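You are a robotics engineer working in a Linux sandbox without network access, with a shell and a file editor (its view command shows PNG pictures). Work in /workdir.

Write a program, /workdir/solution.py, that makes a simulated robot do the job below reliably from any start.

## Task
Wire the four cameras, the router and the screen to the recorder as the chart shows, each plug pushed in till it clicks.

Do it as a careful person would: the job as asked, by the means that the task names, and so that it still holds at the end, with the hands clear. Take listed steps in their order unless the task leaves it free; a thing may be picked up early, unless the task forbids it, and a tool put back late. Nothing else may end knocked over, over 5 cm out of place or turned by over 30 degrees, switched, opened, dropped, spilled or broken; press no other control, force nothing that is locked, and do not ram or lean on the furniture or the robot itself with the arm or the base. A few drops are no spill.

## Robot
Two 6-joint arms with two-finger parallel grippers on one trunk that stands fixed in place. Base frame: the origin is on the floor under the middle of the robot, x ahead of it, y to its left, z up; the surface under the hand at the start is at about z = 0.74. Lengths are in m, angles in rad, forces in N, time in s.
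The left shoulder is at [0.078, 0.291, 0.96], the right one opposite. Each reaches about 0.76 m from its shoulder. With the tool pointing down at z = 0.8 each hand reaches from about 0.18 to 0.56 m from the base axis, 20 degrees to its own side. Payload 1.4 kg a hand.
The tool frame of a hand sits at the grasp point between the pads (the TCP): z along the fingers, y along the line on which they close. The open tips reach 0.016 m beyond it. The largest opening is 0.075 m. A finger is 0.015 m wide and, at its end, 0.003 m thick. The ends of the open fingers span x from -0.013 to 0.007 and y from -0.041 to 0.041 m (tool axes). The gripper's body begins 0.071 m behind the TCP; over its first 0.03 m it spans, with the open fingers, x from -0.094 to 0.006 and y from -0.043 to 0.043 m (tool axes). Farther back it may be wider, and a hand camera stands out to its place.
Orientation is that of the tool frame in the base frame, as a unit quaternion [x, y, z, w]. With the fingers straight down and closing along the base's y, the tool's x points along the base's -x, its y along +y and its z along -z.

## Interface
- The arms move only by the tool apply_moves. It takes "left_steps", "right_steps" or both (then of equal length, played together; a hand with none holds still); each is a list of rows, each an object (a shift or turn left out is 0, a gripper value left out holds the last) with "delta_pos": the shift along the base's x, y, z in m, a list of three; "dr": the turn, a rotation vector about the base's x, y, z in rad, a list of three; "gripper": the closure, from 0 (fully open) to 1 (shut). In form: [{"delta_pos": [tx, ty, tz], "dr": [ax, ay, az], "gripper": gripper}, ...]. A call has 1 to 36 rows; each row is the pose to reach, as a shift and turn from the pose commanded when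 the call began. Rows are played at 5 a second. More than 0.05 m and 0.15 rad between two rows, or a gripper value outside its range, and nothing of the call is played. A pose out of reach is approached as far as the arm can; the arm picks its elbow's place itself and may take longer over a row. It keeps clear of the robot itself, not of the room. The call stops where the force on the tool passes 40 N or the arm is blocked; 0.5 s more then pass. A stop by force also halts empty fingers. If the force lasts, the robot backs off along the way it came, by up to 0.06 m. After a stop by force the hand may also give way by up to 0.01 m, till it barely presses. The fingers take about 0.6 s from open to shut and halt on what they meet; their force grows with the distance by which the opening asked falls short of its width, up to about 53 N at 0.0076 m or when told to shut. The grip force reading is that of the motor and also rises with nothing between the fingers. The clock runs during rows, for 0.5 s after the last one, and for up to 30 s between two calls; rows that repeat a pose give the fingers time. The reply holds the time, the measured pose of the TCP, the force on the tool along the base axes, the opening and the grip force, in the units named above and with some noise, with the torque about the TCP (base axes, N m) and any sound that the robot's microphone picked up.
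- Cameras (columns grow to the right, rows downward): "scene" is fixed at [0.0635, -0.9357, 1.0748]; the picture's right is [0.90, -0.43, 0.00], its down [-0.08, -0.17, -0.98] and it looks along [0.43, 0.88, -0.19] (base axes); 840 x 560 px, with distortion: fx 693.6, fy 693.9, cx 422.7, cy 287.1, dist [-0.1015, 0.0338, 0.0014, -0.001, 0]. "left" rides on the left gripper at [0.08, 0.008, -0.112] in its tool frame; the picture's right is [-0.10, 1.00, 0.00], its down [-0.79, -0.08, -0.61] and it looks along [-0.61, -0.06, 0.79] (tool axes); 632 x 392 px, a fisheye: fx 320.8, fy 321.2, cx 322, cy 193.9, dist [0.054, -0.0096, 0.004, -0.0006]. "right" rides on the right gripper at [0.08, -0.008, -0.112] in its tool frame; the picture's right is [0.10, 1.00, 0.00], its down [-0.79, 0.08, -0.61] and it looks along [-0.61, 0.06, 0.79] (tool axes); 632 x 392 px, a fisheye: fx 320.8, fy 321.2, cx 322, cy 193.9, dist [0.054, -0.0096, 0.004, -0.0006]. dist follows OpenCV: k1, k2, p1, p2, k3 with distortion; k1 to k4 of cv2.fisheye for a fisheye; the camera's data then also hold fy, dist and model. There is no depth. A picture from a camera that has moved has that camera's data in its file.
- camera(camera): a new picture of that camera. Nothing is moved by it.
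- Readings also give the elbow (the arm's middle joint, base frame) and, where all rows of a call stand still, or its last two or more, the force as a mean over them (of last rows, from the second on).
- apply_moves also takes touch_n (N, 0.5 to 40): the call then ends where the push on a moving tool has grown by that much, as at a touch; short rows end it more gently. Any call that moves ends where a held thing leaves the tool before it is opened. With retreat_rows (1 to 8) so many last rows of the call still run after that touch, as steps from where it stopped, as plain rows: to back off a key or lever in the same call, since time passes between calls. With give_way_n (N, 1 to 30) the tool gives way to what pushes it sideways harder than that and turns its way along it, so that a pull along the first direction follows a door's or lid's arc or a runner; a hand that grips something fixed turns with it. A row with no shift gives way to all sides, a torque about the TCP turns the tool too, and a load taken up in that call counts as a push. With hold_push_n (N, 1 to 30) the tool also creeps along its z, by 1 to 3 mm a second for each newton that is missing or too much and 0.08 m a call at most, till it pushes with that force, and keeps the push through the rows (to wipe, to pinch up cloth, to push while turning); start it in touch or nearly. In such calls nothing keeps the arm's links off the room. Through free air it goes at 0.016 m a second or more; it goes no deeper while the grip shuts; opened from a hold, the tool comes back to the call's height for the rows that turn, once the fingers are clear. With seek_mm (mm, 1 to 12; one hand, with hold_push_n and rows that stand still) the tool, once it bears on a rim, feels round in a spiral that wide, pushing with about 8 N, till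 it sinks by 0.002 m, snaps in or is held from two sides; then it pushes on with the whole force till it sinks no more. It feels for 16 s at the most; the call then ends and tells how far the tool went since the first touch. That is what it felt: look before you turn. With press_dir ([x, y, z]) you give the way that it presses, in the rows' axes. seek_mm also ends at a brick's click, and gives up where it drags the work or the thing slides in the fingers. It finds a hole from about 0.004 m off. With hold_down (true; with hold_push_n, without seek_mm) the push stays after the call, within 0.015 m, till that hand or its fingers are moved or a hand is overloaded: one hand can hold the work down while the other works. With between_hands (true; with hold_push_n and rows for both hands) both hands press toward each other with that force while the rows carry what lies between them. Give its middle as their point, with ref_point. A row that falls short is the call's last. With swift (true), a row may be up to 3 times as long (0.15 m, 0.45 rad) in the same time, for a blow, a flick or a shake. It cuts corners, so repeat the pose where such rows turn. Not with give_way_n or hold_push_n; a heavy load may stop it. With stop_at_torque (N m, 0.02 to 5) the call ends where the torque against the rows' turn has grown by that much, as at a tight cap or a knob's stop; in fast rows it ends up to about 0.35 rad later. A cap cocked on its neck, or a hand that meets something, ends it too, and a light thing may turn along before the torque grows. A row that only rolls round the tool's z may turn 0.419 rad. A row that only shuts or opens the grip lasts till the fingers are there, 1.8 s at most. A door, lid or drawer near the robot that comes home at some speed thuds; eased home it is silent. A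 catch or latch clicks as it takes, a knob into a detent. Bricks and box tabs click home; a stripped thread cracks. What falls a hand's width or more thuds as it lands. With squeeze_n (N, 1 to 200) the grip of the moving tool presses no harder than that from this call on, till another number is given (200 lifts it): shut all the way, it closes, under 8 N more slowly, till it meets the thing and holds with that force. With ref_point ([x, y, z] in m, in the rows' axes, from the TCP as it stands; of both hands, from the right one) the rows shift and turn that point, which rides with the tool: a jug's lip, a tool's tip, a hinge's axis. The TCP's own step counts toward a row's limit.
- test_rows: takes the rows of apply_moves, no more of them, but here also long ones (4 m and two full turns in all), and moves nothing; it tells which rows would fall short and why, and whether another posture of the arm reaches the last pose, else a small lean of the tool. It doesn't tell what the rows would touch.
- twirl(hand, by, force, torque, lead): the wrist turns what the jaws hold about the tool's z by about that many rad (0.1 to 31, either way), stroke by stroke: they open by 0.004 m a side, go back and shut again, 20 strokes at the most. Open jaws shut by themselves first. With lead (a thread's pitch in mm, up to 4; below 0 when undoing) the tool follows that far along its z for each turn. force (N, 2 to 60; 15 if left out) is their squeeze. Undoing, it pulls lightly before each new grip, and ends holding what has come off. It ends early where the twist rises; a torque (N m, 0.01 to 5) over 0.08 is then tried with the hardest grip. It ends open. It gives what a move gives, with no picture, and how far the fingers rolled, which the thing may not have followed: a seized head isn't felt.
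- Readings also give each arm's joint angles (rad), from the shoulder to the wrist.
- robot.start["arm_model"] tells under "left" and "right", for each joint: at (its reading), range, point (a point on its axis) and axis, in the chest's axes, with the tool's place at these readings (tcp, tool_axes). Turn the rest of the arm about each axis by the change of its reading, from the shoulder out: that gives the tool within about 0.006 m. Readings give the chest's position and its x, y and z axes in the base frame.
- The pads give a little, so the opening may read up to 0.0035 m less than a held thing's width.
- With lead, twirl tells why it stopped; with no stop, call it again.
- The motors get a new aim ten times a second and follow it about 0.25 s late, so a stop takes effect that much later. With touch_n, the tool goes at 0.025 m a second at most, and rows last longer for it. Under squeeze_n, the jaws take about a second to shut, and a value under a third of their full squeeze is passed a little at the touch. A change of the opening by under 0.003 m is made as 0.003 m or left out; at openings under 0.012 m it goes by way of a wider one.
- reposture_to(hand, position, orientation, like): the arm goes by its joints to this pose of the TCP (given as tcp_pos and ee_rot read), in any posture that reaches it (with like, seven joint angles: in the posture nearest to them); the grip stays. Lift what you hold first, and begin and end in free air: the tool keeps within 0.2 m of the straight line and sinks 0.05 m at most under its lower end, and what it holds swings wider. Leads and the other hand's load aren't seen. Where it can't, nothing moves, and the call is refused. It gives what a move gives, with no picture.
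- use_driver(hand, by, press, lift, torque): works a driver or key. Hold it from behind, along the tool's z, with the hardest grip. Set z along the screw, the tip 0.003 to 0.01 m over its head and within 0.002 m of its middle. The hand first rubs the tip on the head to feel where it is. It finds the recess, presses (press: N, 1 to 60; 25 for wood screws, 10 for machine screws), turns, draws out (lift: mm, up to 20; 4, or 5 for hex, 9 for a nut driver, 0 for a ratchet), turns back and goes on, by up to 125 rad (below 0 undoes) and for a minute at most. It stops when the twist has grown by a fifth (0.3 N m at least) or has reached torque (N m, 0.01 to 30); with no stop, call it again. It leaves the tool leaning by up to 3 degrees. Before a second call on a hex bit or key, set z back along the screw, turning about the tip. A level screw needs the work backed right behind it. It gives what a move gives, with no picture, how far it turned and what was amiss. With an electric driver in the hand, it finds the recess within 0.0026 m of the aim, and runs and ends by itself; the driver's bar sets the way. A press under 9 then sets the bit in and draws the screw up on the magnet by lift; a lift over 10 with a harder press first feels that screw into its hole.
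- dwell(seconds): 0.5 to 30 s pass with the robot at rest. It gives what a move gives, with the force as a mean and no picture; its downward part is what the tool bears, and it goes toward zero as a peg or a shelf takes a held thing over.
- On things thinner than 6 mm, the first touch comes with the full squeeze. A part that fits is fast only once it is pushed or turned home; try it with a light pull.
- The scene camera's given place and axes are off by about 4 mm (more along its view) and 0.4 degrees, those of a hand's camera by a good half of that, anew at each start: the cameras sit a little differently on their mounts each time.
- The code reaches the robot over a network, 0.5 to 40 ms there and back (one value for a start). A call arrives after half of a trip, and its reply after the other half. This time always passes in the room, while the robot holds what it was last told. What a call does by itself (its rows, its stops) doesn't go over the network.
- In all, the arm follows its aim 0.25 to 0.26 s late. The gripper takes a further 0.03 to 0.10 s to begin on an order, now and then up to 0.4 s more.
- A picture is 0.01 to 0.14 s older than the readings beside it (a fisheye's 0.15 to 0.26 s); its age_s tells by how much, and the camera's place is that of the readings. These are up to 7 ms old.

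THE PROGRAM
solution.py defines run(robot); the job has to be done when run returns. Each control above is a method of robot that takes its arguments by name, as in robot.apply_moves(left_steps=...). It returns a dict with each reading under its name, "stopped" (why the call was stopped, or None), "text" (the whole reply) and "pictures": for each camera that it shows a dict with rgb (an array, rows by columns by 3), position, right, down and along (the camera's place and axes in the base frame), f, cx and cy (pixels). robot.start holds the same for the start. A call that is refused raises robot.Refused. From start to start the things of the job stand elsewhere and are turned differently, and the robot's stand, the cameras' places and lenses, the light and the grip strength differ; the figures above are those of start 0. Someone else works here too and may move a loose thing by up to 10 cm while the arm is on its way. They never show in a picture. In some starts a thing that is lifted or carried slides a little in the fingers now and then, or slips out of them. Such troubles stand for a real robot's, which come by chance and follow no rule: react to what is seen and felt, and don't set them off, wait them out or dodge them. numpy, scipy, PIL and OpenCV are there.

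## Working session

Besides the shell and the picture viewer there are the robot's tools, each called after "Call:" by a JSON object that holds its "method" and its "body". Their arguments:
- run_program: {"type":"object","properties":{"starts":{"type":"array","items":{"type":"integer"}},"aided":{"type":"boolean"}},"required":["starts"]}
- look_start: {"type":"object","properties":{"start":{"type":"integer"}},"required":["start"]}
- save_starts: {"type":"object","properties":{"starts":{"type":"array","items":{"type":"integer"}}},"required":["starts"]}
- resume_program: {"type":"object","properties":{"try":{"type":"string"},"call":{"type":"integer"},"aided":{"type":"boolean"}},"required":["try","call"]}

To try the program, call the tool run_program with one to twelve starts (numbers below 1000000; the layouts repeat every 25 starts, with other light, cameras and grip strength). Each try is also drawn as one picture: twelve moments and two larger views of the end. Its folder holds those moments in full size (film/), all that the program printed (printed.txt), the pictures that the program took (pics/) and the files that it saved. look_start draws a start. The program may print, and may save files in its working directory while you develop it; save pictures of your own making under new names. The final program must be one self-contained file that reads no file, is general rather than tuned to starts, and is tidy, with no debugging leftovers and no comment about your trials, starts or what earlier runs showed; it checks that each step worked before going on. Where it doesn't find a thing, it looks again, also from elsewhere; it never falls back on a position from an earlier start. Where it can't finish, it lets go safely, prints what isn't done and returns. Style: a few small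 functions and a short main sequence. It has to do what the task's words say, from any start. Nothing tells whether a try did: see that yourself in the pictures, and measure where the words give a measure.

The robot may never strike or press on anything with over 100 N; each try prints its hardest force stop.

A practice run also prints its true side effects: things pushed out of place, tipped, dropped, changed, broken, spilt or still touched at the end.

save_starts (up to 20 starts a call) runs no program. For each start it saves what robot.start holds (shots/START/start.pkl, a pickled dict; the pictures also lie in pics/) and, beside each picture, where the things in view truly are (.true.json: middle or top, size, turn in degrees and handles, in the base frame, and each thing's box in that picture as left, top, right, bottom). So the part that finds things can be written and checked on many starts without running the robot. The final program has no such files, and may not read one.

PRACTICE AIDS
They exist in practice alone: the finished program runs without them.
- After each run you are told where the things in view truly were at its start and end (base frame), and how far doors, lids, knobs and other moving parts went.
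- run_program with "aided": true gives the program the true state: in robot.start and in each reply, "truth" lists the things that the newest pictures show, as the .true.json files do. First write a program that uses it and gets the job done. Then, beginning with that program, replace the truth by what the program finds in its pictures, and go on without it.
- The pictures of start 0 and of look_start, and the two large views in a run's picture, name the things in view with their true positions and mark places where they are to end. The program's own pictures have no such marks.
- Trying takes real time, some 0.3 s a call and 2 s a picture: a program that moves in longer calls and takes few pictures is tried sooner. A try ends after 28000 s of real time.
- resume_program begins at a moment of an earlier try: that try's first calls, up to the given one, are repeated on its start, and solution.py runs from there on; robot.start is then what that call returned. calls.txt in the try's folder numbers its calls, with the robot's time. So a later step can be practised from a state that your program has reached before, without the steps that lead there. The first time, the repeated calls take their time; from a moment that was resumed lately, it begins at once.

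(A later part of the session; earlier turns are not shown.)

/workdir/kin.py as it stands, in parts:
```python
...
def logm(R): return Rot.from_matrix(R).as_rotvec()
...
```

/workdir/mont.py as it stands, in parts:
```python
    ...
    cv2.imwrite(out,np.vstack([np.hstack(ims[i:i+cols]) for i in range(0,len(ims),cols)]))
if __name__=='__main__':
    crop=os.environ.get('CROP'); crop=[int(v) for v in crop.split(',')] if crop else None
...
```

View /workdir/tmp/a.png

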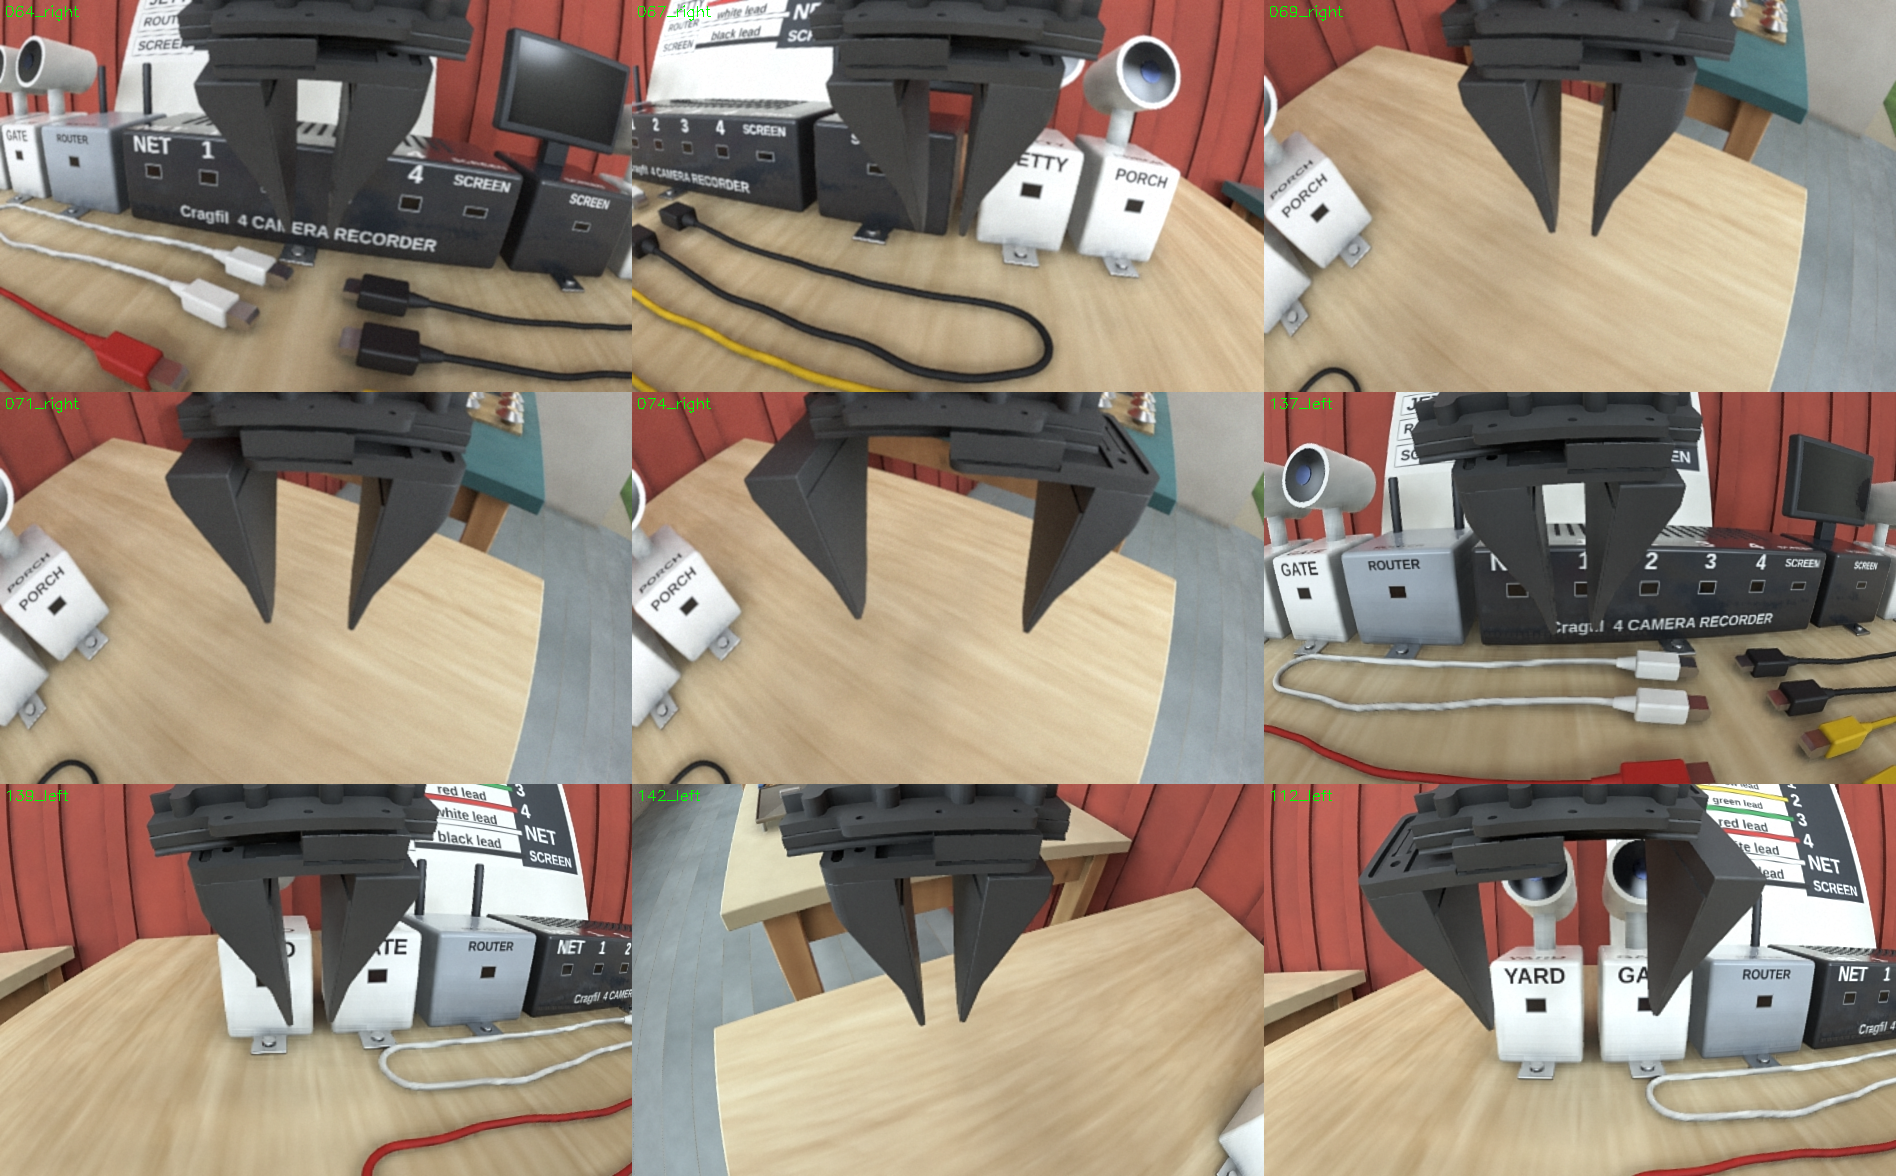

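```bash
cd /workdir; cat > cam.py <<'EOF'
import numpy as np, cv2, pickle
from kin import *
np.set_printoptions(precision=2,suppress=True,linewidth=200)
class View:
    def __init__(s,pic):
        s.rgb=pic['rgb']; s.p=np.array(pic['position'],float)
        s.R=Rot.from_matrix(np.array([pic['right'],pic['down'],pic['along']]).T).as_matrix()
        s.f=np.array([pic['f'],pic.get('fy',pic['f'])]); s.c=np.array([pic['cx'],pic['cy']]); s.k=np.array(pic['dist']); s.fish=pic['model']=='fisheye'
    def proj(s,X,p=None,R=None):
        Y=(np.asarray(X)-(s.p if p is None else p))@(s.R if R is None else R)
        return s.pc(Y)
    def pc(s,Y):
        k=s.k
        if s.fish:
            r=np.hypot(Y[...,0],Y[...,1])+1e-12; t=np.arctan2(r,Y[...,2]); t2=t*t
            return Y[...,:2]*(t*(1+t2*(k[0]+t2*(k[1]+t2*(k[2]+t2*k[3]))))/r)[...,None]*s.f+s.c
        x=Y[...,0]/Y[...,2]; y=Y[...,1]/Y[...,2]; r2=x*x+y*y; g=1+r2*(k[0]+r2*(k[1]+r2*k[4]))
        return np.stack([x*g+2*k[2]*x*y+k[3]*(r2+2*x*x),y*g+k[2]*(r2+2*y*y)+2*k[3]*x*y],-1)*s.f+s.c
    def rayc(s,uv):
        uv=np.asarray(uv,float); K=np.array([[s.f[0],0,s.c[0]],[0,s.f[1],s.c[1]],[0,0,1]])
        n=(cv2.fisheye.undistortPoints if s.fish else cv2.undistortPoints)(uv.reshape(-1,1,2),K,s.k).reshape(uv.shape)
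        d=np.concatenate([n,np.ones(n.shape[:-1]+(1,))],-1); return d/np.linalg.norm(d,axis=-1,keepdims=True)
    def ray(s,uv): return s.rayc(uv)@s.R.T
    def onz(s,uv,z):
        d=s.ray(uv); return s.p+d*((z-s.p[2])/d[...,2])[...,None]
    def sample(s,X,im=None):
        uv=s.proj(X).astype(np.float32)
        return cv2.remap(s.rgb if im is None else im,uv[...,0],uv[...,1],cv2.INTER_CUBIC)
EOF
python3 -c "
from cam import *
v=View(pickle.load(open('shots/9/start.pkl','rb'))['pictures']['scene'])
pts=np.array([[281,808],[386,740],[411,711],[502,652],[523,630],[633,556],[646,538],[898,356],[905,347],[970,304],[982,294],[1013,270],[1024,264],[1049,243]])/2.5+[60,200]
print(v.onz(pts,0.74)[:,:2].T*1000)
rows=[]
for s in range(25):
    v=View(pickle.load(open(f'shots/{s}/start.pkl','rb'))['pictures']['scene'])
    y,x=np.meshgrid(np.arange(0.5,-0.6,-0.003),np.arange(0.75,0.1,-0.003))
    im=v.sample(np.stack([x,y,x*0+0.742],-1))[:,:,::-1].copy()
    for xx in (0.5,0.6): cv2.line(im,(0,int((0.75-xx)/0.003)),(400,int((0.75-xx)/0.003)),(255,255,0),1)
    cv2.line(im,(167,0),(167,300),(255,255,0),1)
    cv2.putText(im,str(s),(5,20),0,0.6,(0,255,0),2); rows.append(im)
cv2.imwrite('tmp/a.png',np.vstack([np.hstack(rows[i:i+5]) for i in range(0,25,5)]))
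"
```

```text
[[ 547.76  542.98  547.98  543.46  546.77  542.06  546.88  541.85  544.67  539.71  540.42  540.77  538.68  540.4 ]
 [ 349.21  296.38  275.34  221.1   201.65  120.89  102.   -179.9  -196.6  -292.51 -315.99 -376.54 -393.52 -451.77]]
```

View /workdir/tmp/a.png

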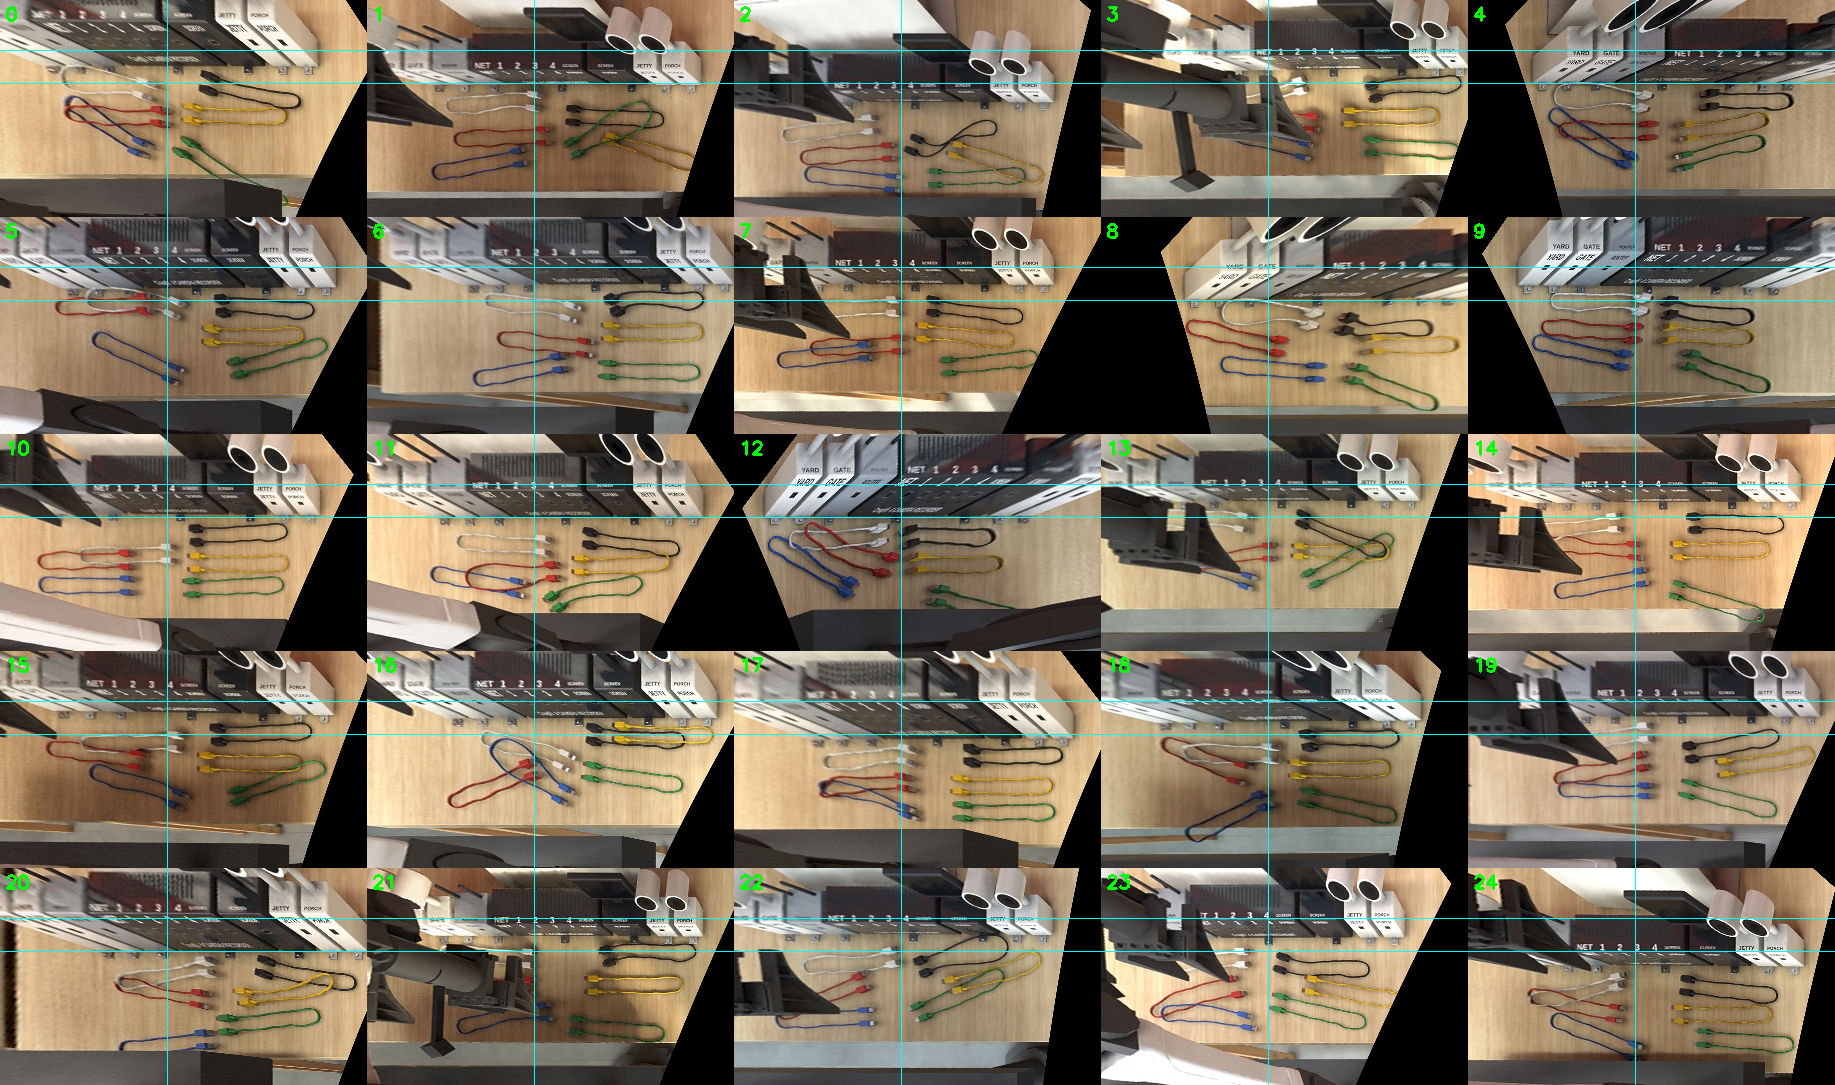

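```bash
cd /workdir; python3 -c "
from cam import *
st,log=pickle.load(open('runs/005_start9/log.pkl','rb'))
vs=[View(st['pictures']['scene'])]+[View(log[i][2]['pictures'][log[i][0]]) for i in (1,3,5,8,15,33,35,37,42,47)]
y,z=np.meshgrid(np.arange(0.40,-0.5,-0.0005),np.arange(0.83,0.725,-0.001))
rows=[]
for v in vs:
    im=v.sample(np.stack([y*0+0.545,y,z],-1))[:,:,::-1].copy(); rows.append(im)
cv2.imwrite('tmp/a.png',np.vstack(rows))
"
```

```text
(no output)
```

View /workdir/tmp/a.png

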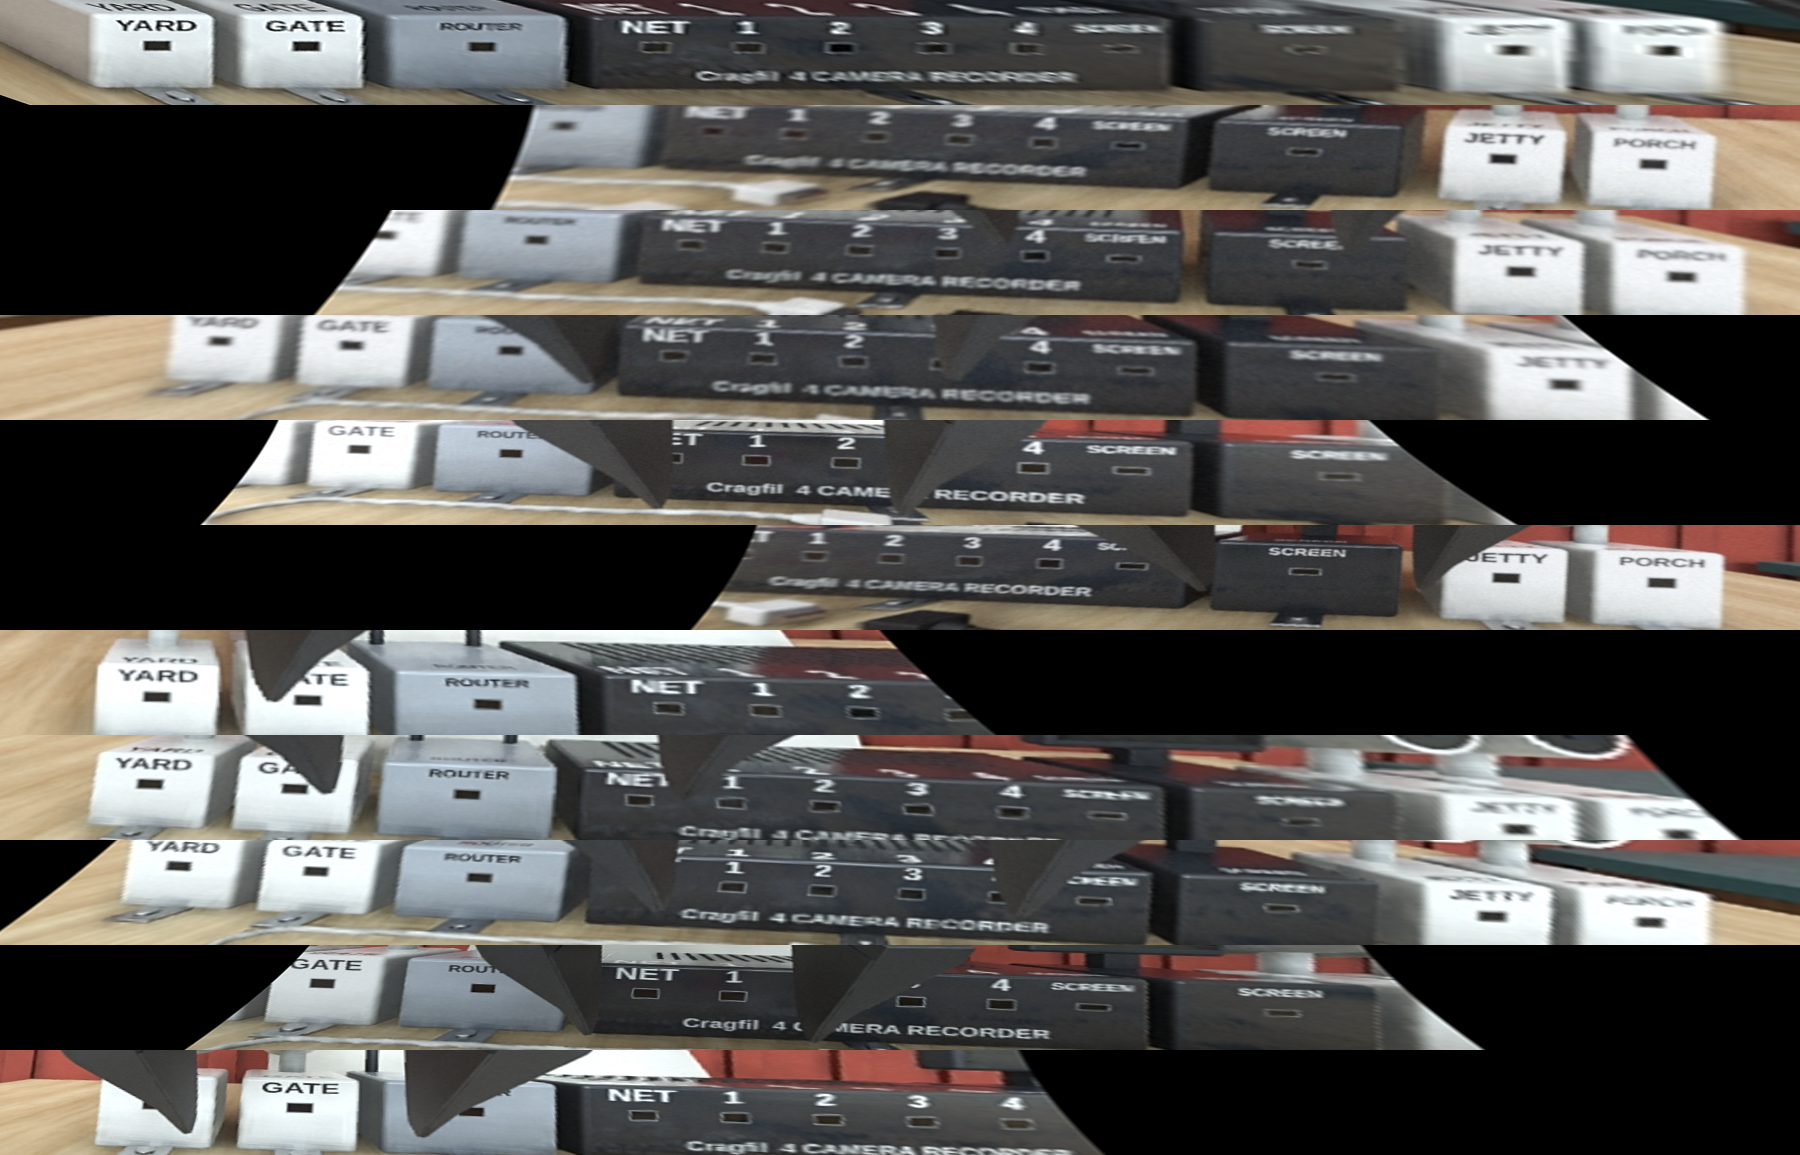

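```bash
cd /workdir; cat > marks.py <<'EOF'
from cam import *
from scipy.optimize import least_squares
from functools import lru_cache
SOCK={'YARD':-365,'GATE':-290,'ROUTER':-202,'NET':-115,'1':-69,'2':-23,'3':23,'4':69,'SCREEN':115,'screen':208,'JETTY':310,'PORCH':386}
SV=45
# text, middle u, v, width, height, ink
LAB=[('YARD',-365,65,40,10,-1),('GATE',-290,65,40,10,-1),('ROUTER',-202,65,41,7,-1),('NET',-115,65,32,11.5,1),('1',-69,65,8,11.5,1),('2',-23,65,8,11.5,1),('3',23,65,8,11.5,1),('4',69,65,9,11.5,1),('SCREEN',115,65,42,7,1),('SCREEN',208,65,42,7,1),('JETTY',310,65,42,9.5,-1),('PORCH',386,65,42,8,-1),('CAMERA',-2,15,51,8,1),('RECORDER',61,15,67,8,1),('Cragfil',-75,14,37,10.5,1)]
ADV=dict(A=722,C=722,D=722,E=667,G=778,H=722,J=556,M=833,N=722,O=778,P=667,R=722,S=667,T=611,U=722,Y=667,r=389,a=556,g=611,f=333,i=278,l=278)
BEAR=dict(A=(25,25),C=(41,30),D=(67,42),E=(67,39),G=(41,56),H=(67,67),J=(15,66),M=(67,67),N=(67,67),O=(41,42),P=(67,34),R=(67,20),S=(29,39),T=(11,11),U=(60,61),Y=(17,17))
K=8
def glyph(ch):
    im=np.zeros((160,160),np.uint8); cv2.putText(im,ch,(20,110),cv2.FONT_HERSHEY_SIMPLEX,3.4,255,15)
    x,y,w,h=cv2.boundingRect(im); return im[y:y+h,x:x+w]
def word(text,w,h):
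    xs=[];x=0
    for ch in text:
        a=ADV.get(ch,556); b=BEAR.get(ch,(40,40)); xs.append((x+b[0],x+a-b[1])); x+=a
    xs=np.array(xs,float); xs=((xs-xs.min())/np.ptp(xs)*w*K).round().astype(int)
    im=np.zeros((int(h*K),xs.max()),np.float32)
    for ch,(a,b) in zip(text,xs): im[:,a:b]=cv2.resize(glyph(ch),(b-a,im.shape[0]),interpolation=cv2.INTER_AREA)/255
    return im
def pad(im,m=2.0):
    H=int(np.ceil(im.shape[0]/K/2+m))*2*K; W=int(np.ceil(im.shape[1]/K/2+m))*2*K
    o=np.zeros((H,W),np.float32); a=(H-im.shape[0])//2;b=(W-im.shape[1])//2; o[a:a+im.shape[0],b:b+im.shape[1]]=im; return o
MARKS=[]
for t,u,v,w,h,s in LAB[:-1]: MARKS.append(['L'+t,u,v,pad(word(t,w,h))*s])
for n,u in SOCK.items():
    w,h=(14.4,5) if n.upper()=='SCREEN' else (12.2,8.6)
    dark=n not in('YARD','GATE','ROUTER','JETTY','PORCH')
    im=np.full((int(h*K)+14,int(w*K)+14),0.8 if dark else -0.6,np.float32); im[7:-7,7:-7]=-0.3 if dark else -1
    MARKS.append(['S'+n,u,SV,pad(im)])
def world(u,v,row,d=0):
    u=np.asarray(u)/1000; c,s=np.cos(row[3]),np.sin(row[3]); d=np.asarray(d)/1000
    return np.stack([row[0]+u*s+d*c,row[1]-u*c+d*s,row[2]+np.asarray(v)/1000+0*u],-1)
def match(view,gray,mark,row,reach,res):
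    _,u,v,T=mark
    P=view.proj(world(np.array([u,u+1,u]),np.array([v,v,v+1]),row))
    if not(0<P[0,0]<632 and 0<P[0,1]<392): return None
    Jm=np.linalg.inv((P[1:]-P[0]).T); px=np.linalg.norm(Jm,axis=1)
    if px.max()>2.6: return None
    T=cv2.GaussianBlur(T,(0,0),sigmaX=px[0]*K*0.9,sigmaY=px[1]*K*0.9,borderType=cv2.BORDER_REPLICATE)
    T=cv2.resize(T,None,fx=1/(K*res),fy=1/(K*res),interpolation=cv2.INTER_AREA)
    n=int(reach/res); H,W=T.shape[0]+2*n,T.shape[1]+2*n
    uu,vv=np.meshgrid(u+(np.arange(W)-(W-1)/2)*res,v-(np.arange(H)-(H-1)/2)*res)
    I=view.sample(world(uu,vv,row),gray)
    S=cv2.matchTemplate(I,T,cv2.TM_CCOEFF_NORMED)
    j,i=np.unravel_index(S.argmax(),S.shape)
    if min(i,j)==0 or max(i,j)==2*n: return None
    f=lambda a,b,c:(a-c)/(2*(a-2*b+c)-1e-9)
    du=(i-n+f(*S[j,i-1:i+2]))*res; dv=-(j-n+f(*S[j-1:j+2,i]))*res
    return view.proj(world(u+du,v+dv,row)),float(S[j,i]),(du,dv)
def fitpose(view,p0,R0,X,uv,sp=0.015,sr=0.07,spx=0.4,x0=None):
    def res(x):
        e=(view.proj(X,p0+x[:3],rot(x[3:])@R0)-uv)/spx
        e=e/(1+(e**2).sum(1,keepdims=True)/4)**.35
        return np.r_[e.ravel(),x[:3]/sp,x[3:]/sr]
    x=least_squares(res,np.r_[view.p-p0,logm(view.R@R0.T)],x_scale=[.01]*3+[.05]*3).x
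    view.p=p0+x[:3]; view.R=rot(x[3:])@R0
    return np.linalg.norm(view.proj(X)-uv,axis=1)
def locate(view,row):
    gray=cv2.cvtColor(view.rgb,cv2.COLOR_RGB2GRAY).astype(np.float32)
    p0,R0=view.p.copy(),view.R.copy()
    for reach,res in [(60,1),(10,0.5),(3,0.25)]:
        ms=[(i,match(view,gray,m,row,reach,res)) for i,m in enumerate(MARKS)]
        ms=[(i,m) for i,m in ms if m and m[1]>0.62]
        if len(ms)<4: return []
        if reach>20:
            a=np.array([MARKS[i][1]+1j*MARKS[i][2] for i,m in ms]); b=a+np.array([m[2][0]+1j*m[2][1] for i,m in ms])
            best=np.zeros(len(a),bool)
            for i in range(len(a)):
                for j in range(i):
                    k=(b[i]-b[j])/(a[i]-a[j])
                    if abs(k-1)>0.25: continue
                    ok=abs(b[i]+k*(a-a[i])-b)<5
                    if ok.sum()>best.sum(): best=ok
            ms=[m for m,o in zip(ms,best) if o]
            if len(ms)<3: return []
        X=np.array([world(MARKS[i][1],MARKS[i][2],row) for i,m in ms]); uv=np.array([m[0] for i,m in ms])
        e=fitpose(view,p0,R0,X,uv,spx=1.0)
    return [(i,m[0],m[1],ee) for (i,m),ee in zip(ms,e)]
if __name__=='__main__':
  import time
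  for s,row in [(9,[0.545,-0.043,0.74,0]),(0,[0.545,-0.02,0.74,0])]:
    st,log=pickle.load(open(f'runs/005_start{s}/log.pkl','rb')); out=[];t=time.time()
    for n,(side,r,c) in enumerate(log):
        v=View(c['pictures'][side]); p0,R0=v.p,v.R
        ms=locate(v,row)
        if n%3==0: print(n,side,len(ms),(v.p-p0)*1000,np.degrees(logm(v.R@R0.T)),np.median([m[3] for m in ms]).round(2) if ms else '')
        out.append((n,side,r,p0,R0,v,ms))
    print(time.time()-t)
    pickle.dump((st,row,out),open(f'tmp/loc{s}.pkl','wb'))
EOF
python3 marks.py
```

```text
0 right 17 [-8.19 -3.77  2.29] [-2.77 -1.11  2.96] 0.36
3 right 21 [-7.92 -7.32 -0.05] [-2.17 -1.21  3.11] 0.34
6 right 21 [-4.08 -5.98 -0.47] [-2.18 -0.77  2.94] 0.28
9 right 15 [-8.35 -7.44 -5.35] [-2.59 -1.7   3.19] 0.32
12 right 17 [-7.67 -7.44 -2.12] [-2.55 -1.63  3.22] 0.35
15 right 15 [-9.2  -6.68 -2.21] [-2.63 -1.99  3.01] 0.33
18 right 11 [-9.56 -6.43 -1.28] [-2.7  -2.    2.92] 0.31
21 right 11 [-2.07 -6.18  4.81] [-1.99 -2.06  3.19] 0.23
24 right 13 [-2.   -5.68  2.76] [-1.82 -2.41  3.4 ] 0.26
27 right 15 [-6.67 -8.78 -2.99] [-2.02 -1.17  3.4 ] 0.4
30 right 0 [0. 0. 0.] [0. 0. 0.] 
33 left 12 [-3.95  2.11  7.06] [-2.07 -2.46  0.77] 0.44
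36 left 20 [-10.17  -7.13   6.97] [-3.25 -1.06  1.23] 0.3
39 left 18 [-14.96  -7.15  -1.83] [-3.52 -1.93  0.89] 0.31
42 left 13 [-13.59  -5.93  -1.45] [-3.   -2.65  1.32] 0.18
45 left 14 [-10.67  -4.81   4.45] [-2.85 -2.23  0.94] 0.33
48 left 9 [-10.24  -2.3    1.44] [-2.24 -3.76  0.4 ] 0.41
51 left 6 [-7.28  2.53  4.36] [-1.43 -2.24  1.45] 0.23
54 left 15 [-11.63  -5.98   1.55] [-3.37 -2.53  1.39] 0.19
57 left 11 [-13.13  -3.06  -0.11] [-2.34 -2.99  1.29] 0.2
60 left 9 [-10.8   -2.17  -0.4 ] [-1.96 -3.92  0.98] 0.25
63 left 0 [0. 0. 0.] [0. 0. 0.] 
7.389055490493774
0 right 17 [-5.18 21.28 -0.29] [-0.11  0.38  0.98] 0.34
3 right 21 [-3.75 14.67 -0.54] [-1.52  0.46  1.  ] 0.2
6 right 20 [ 1.03 12.69  0.28] [-2.26  0.63  1.04] 0.28
9 right 15 [-3.09 13.26 -4.05] [-1.99 -0.1   1.33] 0.28
12 right 16 [-3.48 15.92 -1.18] [-1.4   0.09  1.29] 0.29
15 right 15 [-4.75 18.27 -1.45] [-0.92  0.02  1.08] 0.29
18 right 10 [-3.64 20.43 -0.66] [-0.19 -0.02  1.12] 0.2
21 right 12 [-1.6  16.32  0.75] [-1.15  0.21  1.02] 0.25
24 right 13 [ 0.86 14.41  1.17] [-1.55  0.56  1.43] 0.29
27 right 14 [-1.96 12.52 -2.52] [-1.57 -0.09  1.19] 0.41
30 right 0 [0. 0. 0.] [0. 0. 0.] 
33 left 11 [-5.56 17.47 -0.46] [-3.24 -2.27  3.43] 0.26
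36 left 19 [-7.1  13.2   0.52] [-4.45 -1.28  3.7 ] 0.22
39 left 18 [-8.99 12.72 -0.83] [-4.57 -0.18  3.07] 0.24
42 left 15 [-7.96 12.69 -3.01] [-3.94 -1.39  3.67] 0.21
45 left 12 [-7.04 14.42 -1.75] [-4.11 -2.21  3.21] 0.3
48 left 6 [-5.12 15.23  2.49] [-3.83 -1.66  2.89] 0.26
51 left 0 [0. 0. 0.] [0. 0. 0.] 
54 left 15 [-4.64 15.95  3.5 ] [-4.62 -0.92  3.43] 0.3
57 left 11 [-14.43  14.33  -4.12] [-2.97 -1.17  3.81] 0.23
60 left 7 [-5.99 16.12 -2.21] [-3.45 -2.4   3.22] 0.25
63 left 0 [0. 0. 0.] [0. 0. 0.] 
6.718494176864624
```

```bash
cd /workdir; cat > ba.py <<'EOF'
from marks import *
import sys
from scipy.sparse import lil_matrix
D=[pickle.load(open(f'tmp/loc{s}.pkl','rb')) for s in (9,0)]
obs=[]
for k,(st,row,out) in enumerate(D):
    for n,side,r,p0,R0,v,ms in out:
        ms=[m for m in ms if m[3]<1.3 and m[2]>0.75]
        if len(ms)>=6: obs.append((k,side,r,p0,R0,v,np.array([m[0] for m in ms]),np.array([m[1] for m in ms])))
M=len(MARKS); M0=np.array([[m[1],m[2],0] for m in MARKS],float)
def res(x):
    P=M0+x[:3*M].reshape(M,3); o=[(x[:3*M].reshape(M,3)/[3,3,.3]).ravel()]
    for j,(k,side,r,p0,R0,v,ids,uv) in enumerate(obs):
        y=x[3*M+6*j:][:6]/1000
        o.append(((v.proj(world(P[ids,0],P[ids,1],D[k][1],P[ids,2]),v.p+y[:3],rot(y[3:])@v.R)-uv)/0.15).ravel())
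    return np.concatenate(o)
x=np.zeros(3*M+6*len(obs)); S=lil_matrix((len(res(x)),len(x))); S[range(3*M),range(3*M)]=1; a=3*M
for j,o in enumerate(obs):
    for i in o[6]:
        S[a:a+2,3*i:3*i+3]=1; S[a:a+2,3*M+6*j:3*M+6*j+6]=1; a+=2
sol=least_squares(res,x,jac_sparsity=S,loss='soft_l1',x_scale='jac',max_nfev=60,tr_options=dict(atol=1e-10,btol=1e-10,maxiter=3000)); x=sol.x
print('median res px',np.median(abs(sol.fun[3*M:]))*.15)
P=M0+x[:3*M].reshape(M,3)
print('; '.join(f'{m[0]} {p}' for m,p in zip(MARKS,P)))
for j,o in enumerate(obs):
    y=x[3*M+6*j:][:6]/1000; o[5].p=o[5].p+y[:3]; o[5].R=rot(y[3:])@o[5].R
pickle.dump(obs,open('tmp/ba.pkl','wb'))
strips=[]
for u0 in (-400,-130,150):
    uu,vv=np.meshgrid(u0+np.arange(1680)/6,80-np.arange(480)/6)
    X=world(uu,vv,D[0][1]); ims=[];ws=[]
    for o in obs:
        if o[0]: continue
        v=o[5]; 
        if v.p[0]<0.3 or abs(v.p[1]-X[0,800,1])>0.25: continue
        uv=v.proj(X[::8,::8]); d=X[::8,::8]-v.p; w=d[...,0]/np.linalg.norm(d,axis=-1)**3
        w*= (uv[...,0]>3)&(uv[...,0]<628)&(uv[...,1]>3)&(uv[...,1]<388)
        ims.append(cv2.cvtColor(v.sample(X),cv2.COLOR_RGB2GRAY)); ws.append(cv2.resize(w.astype(np.float32),(1680,480)))
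    idx=np.argsort(-np.array(ws),0)[:5]; im=np.median(np.take_along_axis(np.array(ims),idx,0),0).astype(np.uint8)
    im=cv2.cvtColor(im,cv2.COLOR_GRAY2BGR)
    for u in range(u0,u0+280,10):
        cv2.line(im,((u-u0)*6,0),((u-u0)*6,8),(0,255,0)); 
        if u%20==0: cv2.putText(im,str(u),((u-u0)*6-12,20),0,0.4,(0,255,0))
    for v in range(0,80,10): cv2.putText(im,'-'+str(v),(0,(80-v)*6+4),0,0.4,(0,0,255))
    strips.append(im)
cv2.imwrite('tmp/mosaic.png',np.vstack(strips))
EOF
time python3 ba.py
```

```text
median res px 0.03276598204713821
LYARD [-366.22   65.04    0.02]; LGATE [-290.35   65.1    -0.02]; LROUTER [-201.74   64.94   -0.01]; LNET [-114.56   65.17   -0.  ]; L1 [-70.4   64.97   0.03]; L2 [-22.9   65.11   0.03]; L3 [23.4  64.66  0.05]; L4 [69.85 64.71  0.05]; LSCREEN [115.1   65.06  -0.08]; LSCREEN [208.09  64.92  -0.07]; LJETTY [309.91  64.84   0.03]; LPORCH [384.72  64.93  -0.02]; LCAMERA [-2. 15.  0.]; LRECORDER [60.22 17.02  0.01]; SYARD [-365.48   44.86   -0.02]; SGATE [-290.13   44.88   -0.02]; SROUTER [-201.81   44.86   -0.02]; SNET [-114.6    44.9    -0.01]; S1 [-68.53  44.91   0.03]; S2 [-22.43  44.91   0.02]; S3 [23.61 44.9   0.03]; S4 [69.65 44.92  0.03]; SSCREEN [115.65  44.92  -0.  ]; Sscreen [208.5   44.96  -0.06]; SJETTY [310.2   44.92  -0.  ]; SPORCH [384.91  44.93   0.01]
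real	0m9.709s
user	0m9.345s
sys	0m1.104s
```

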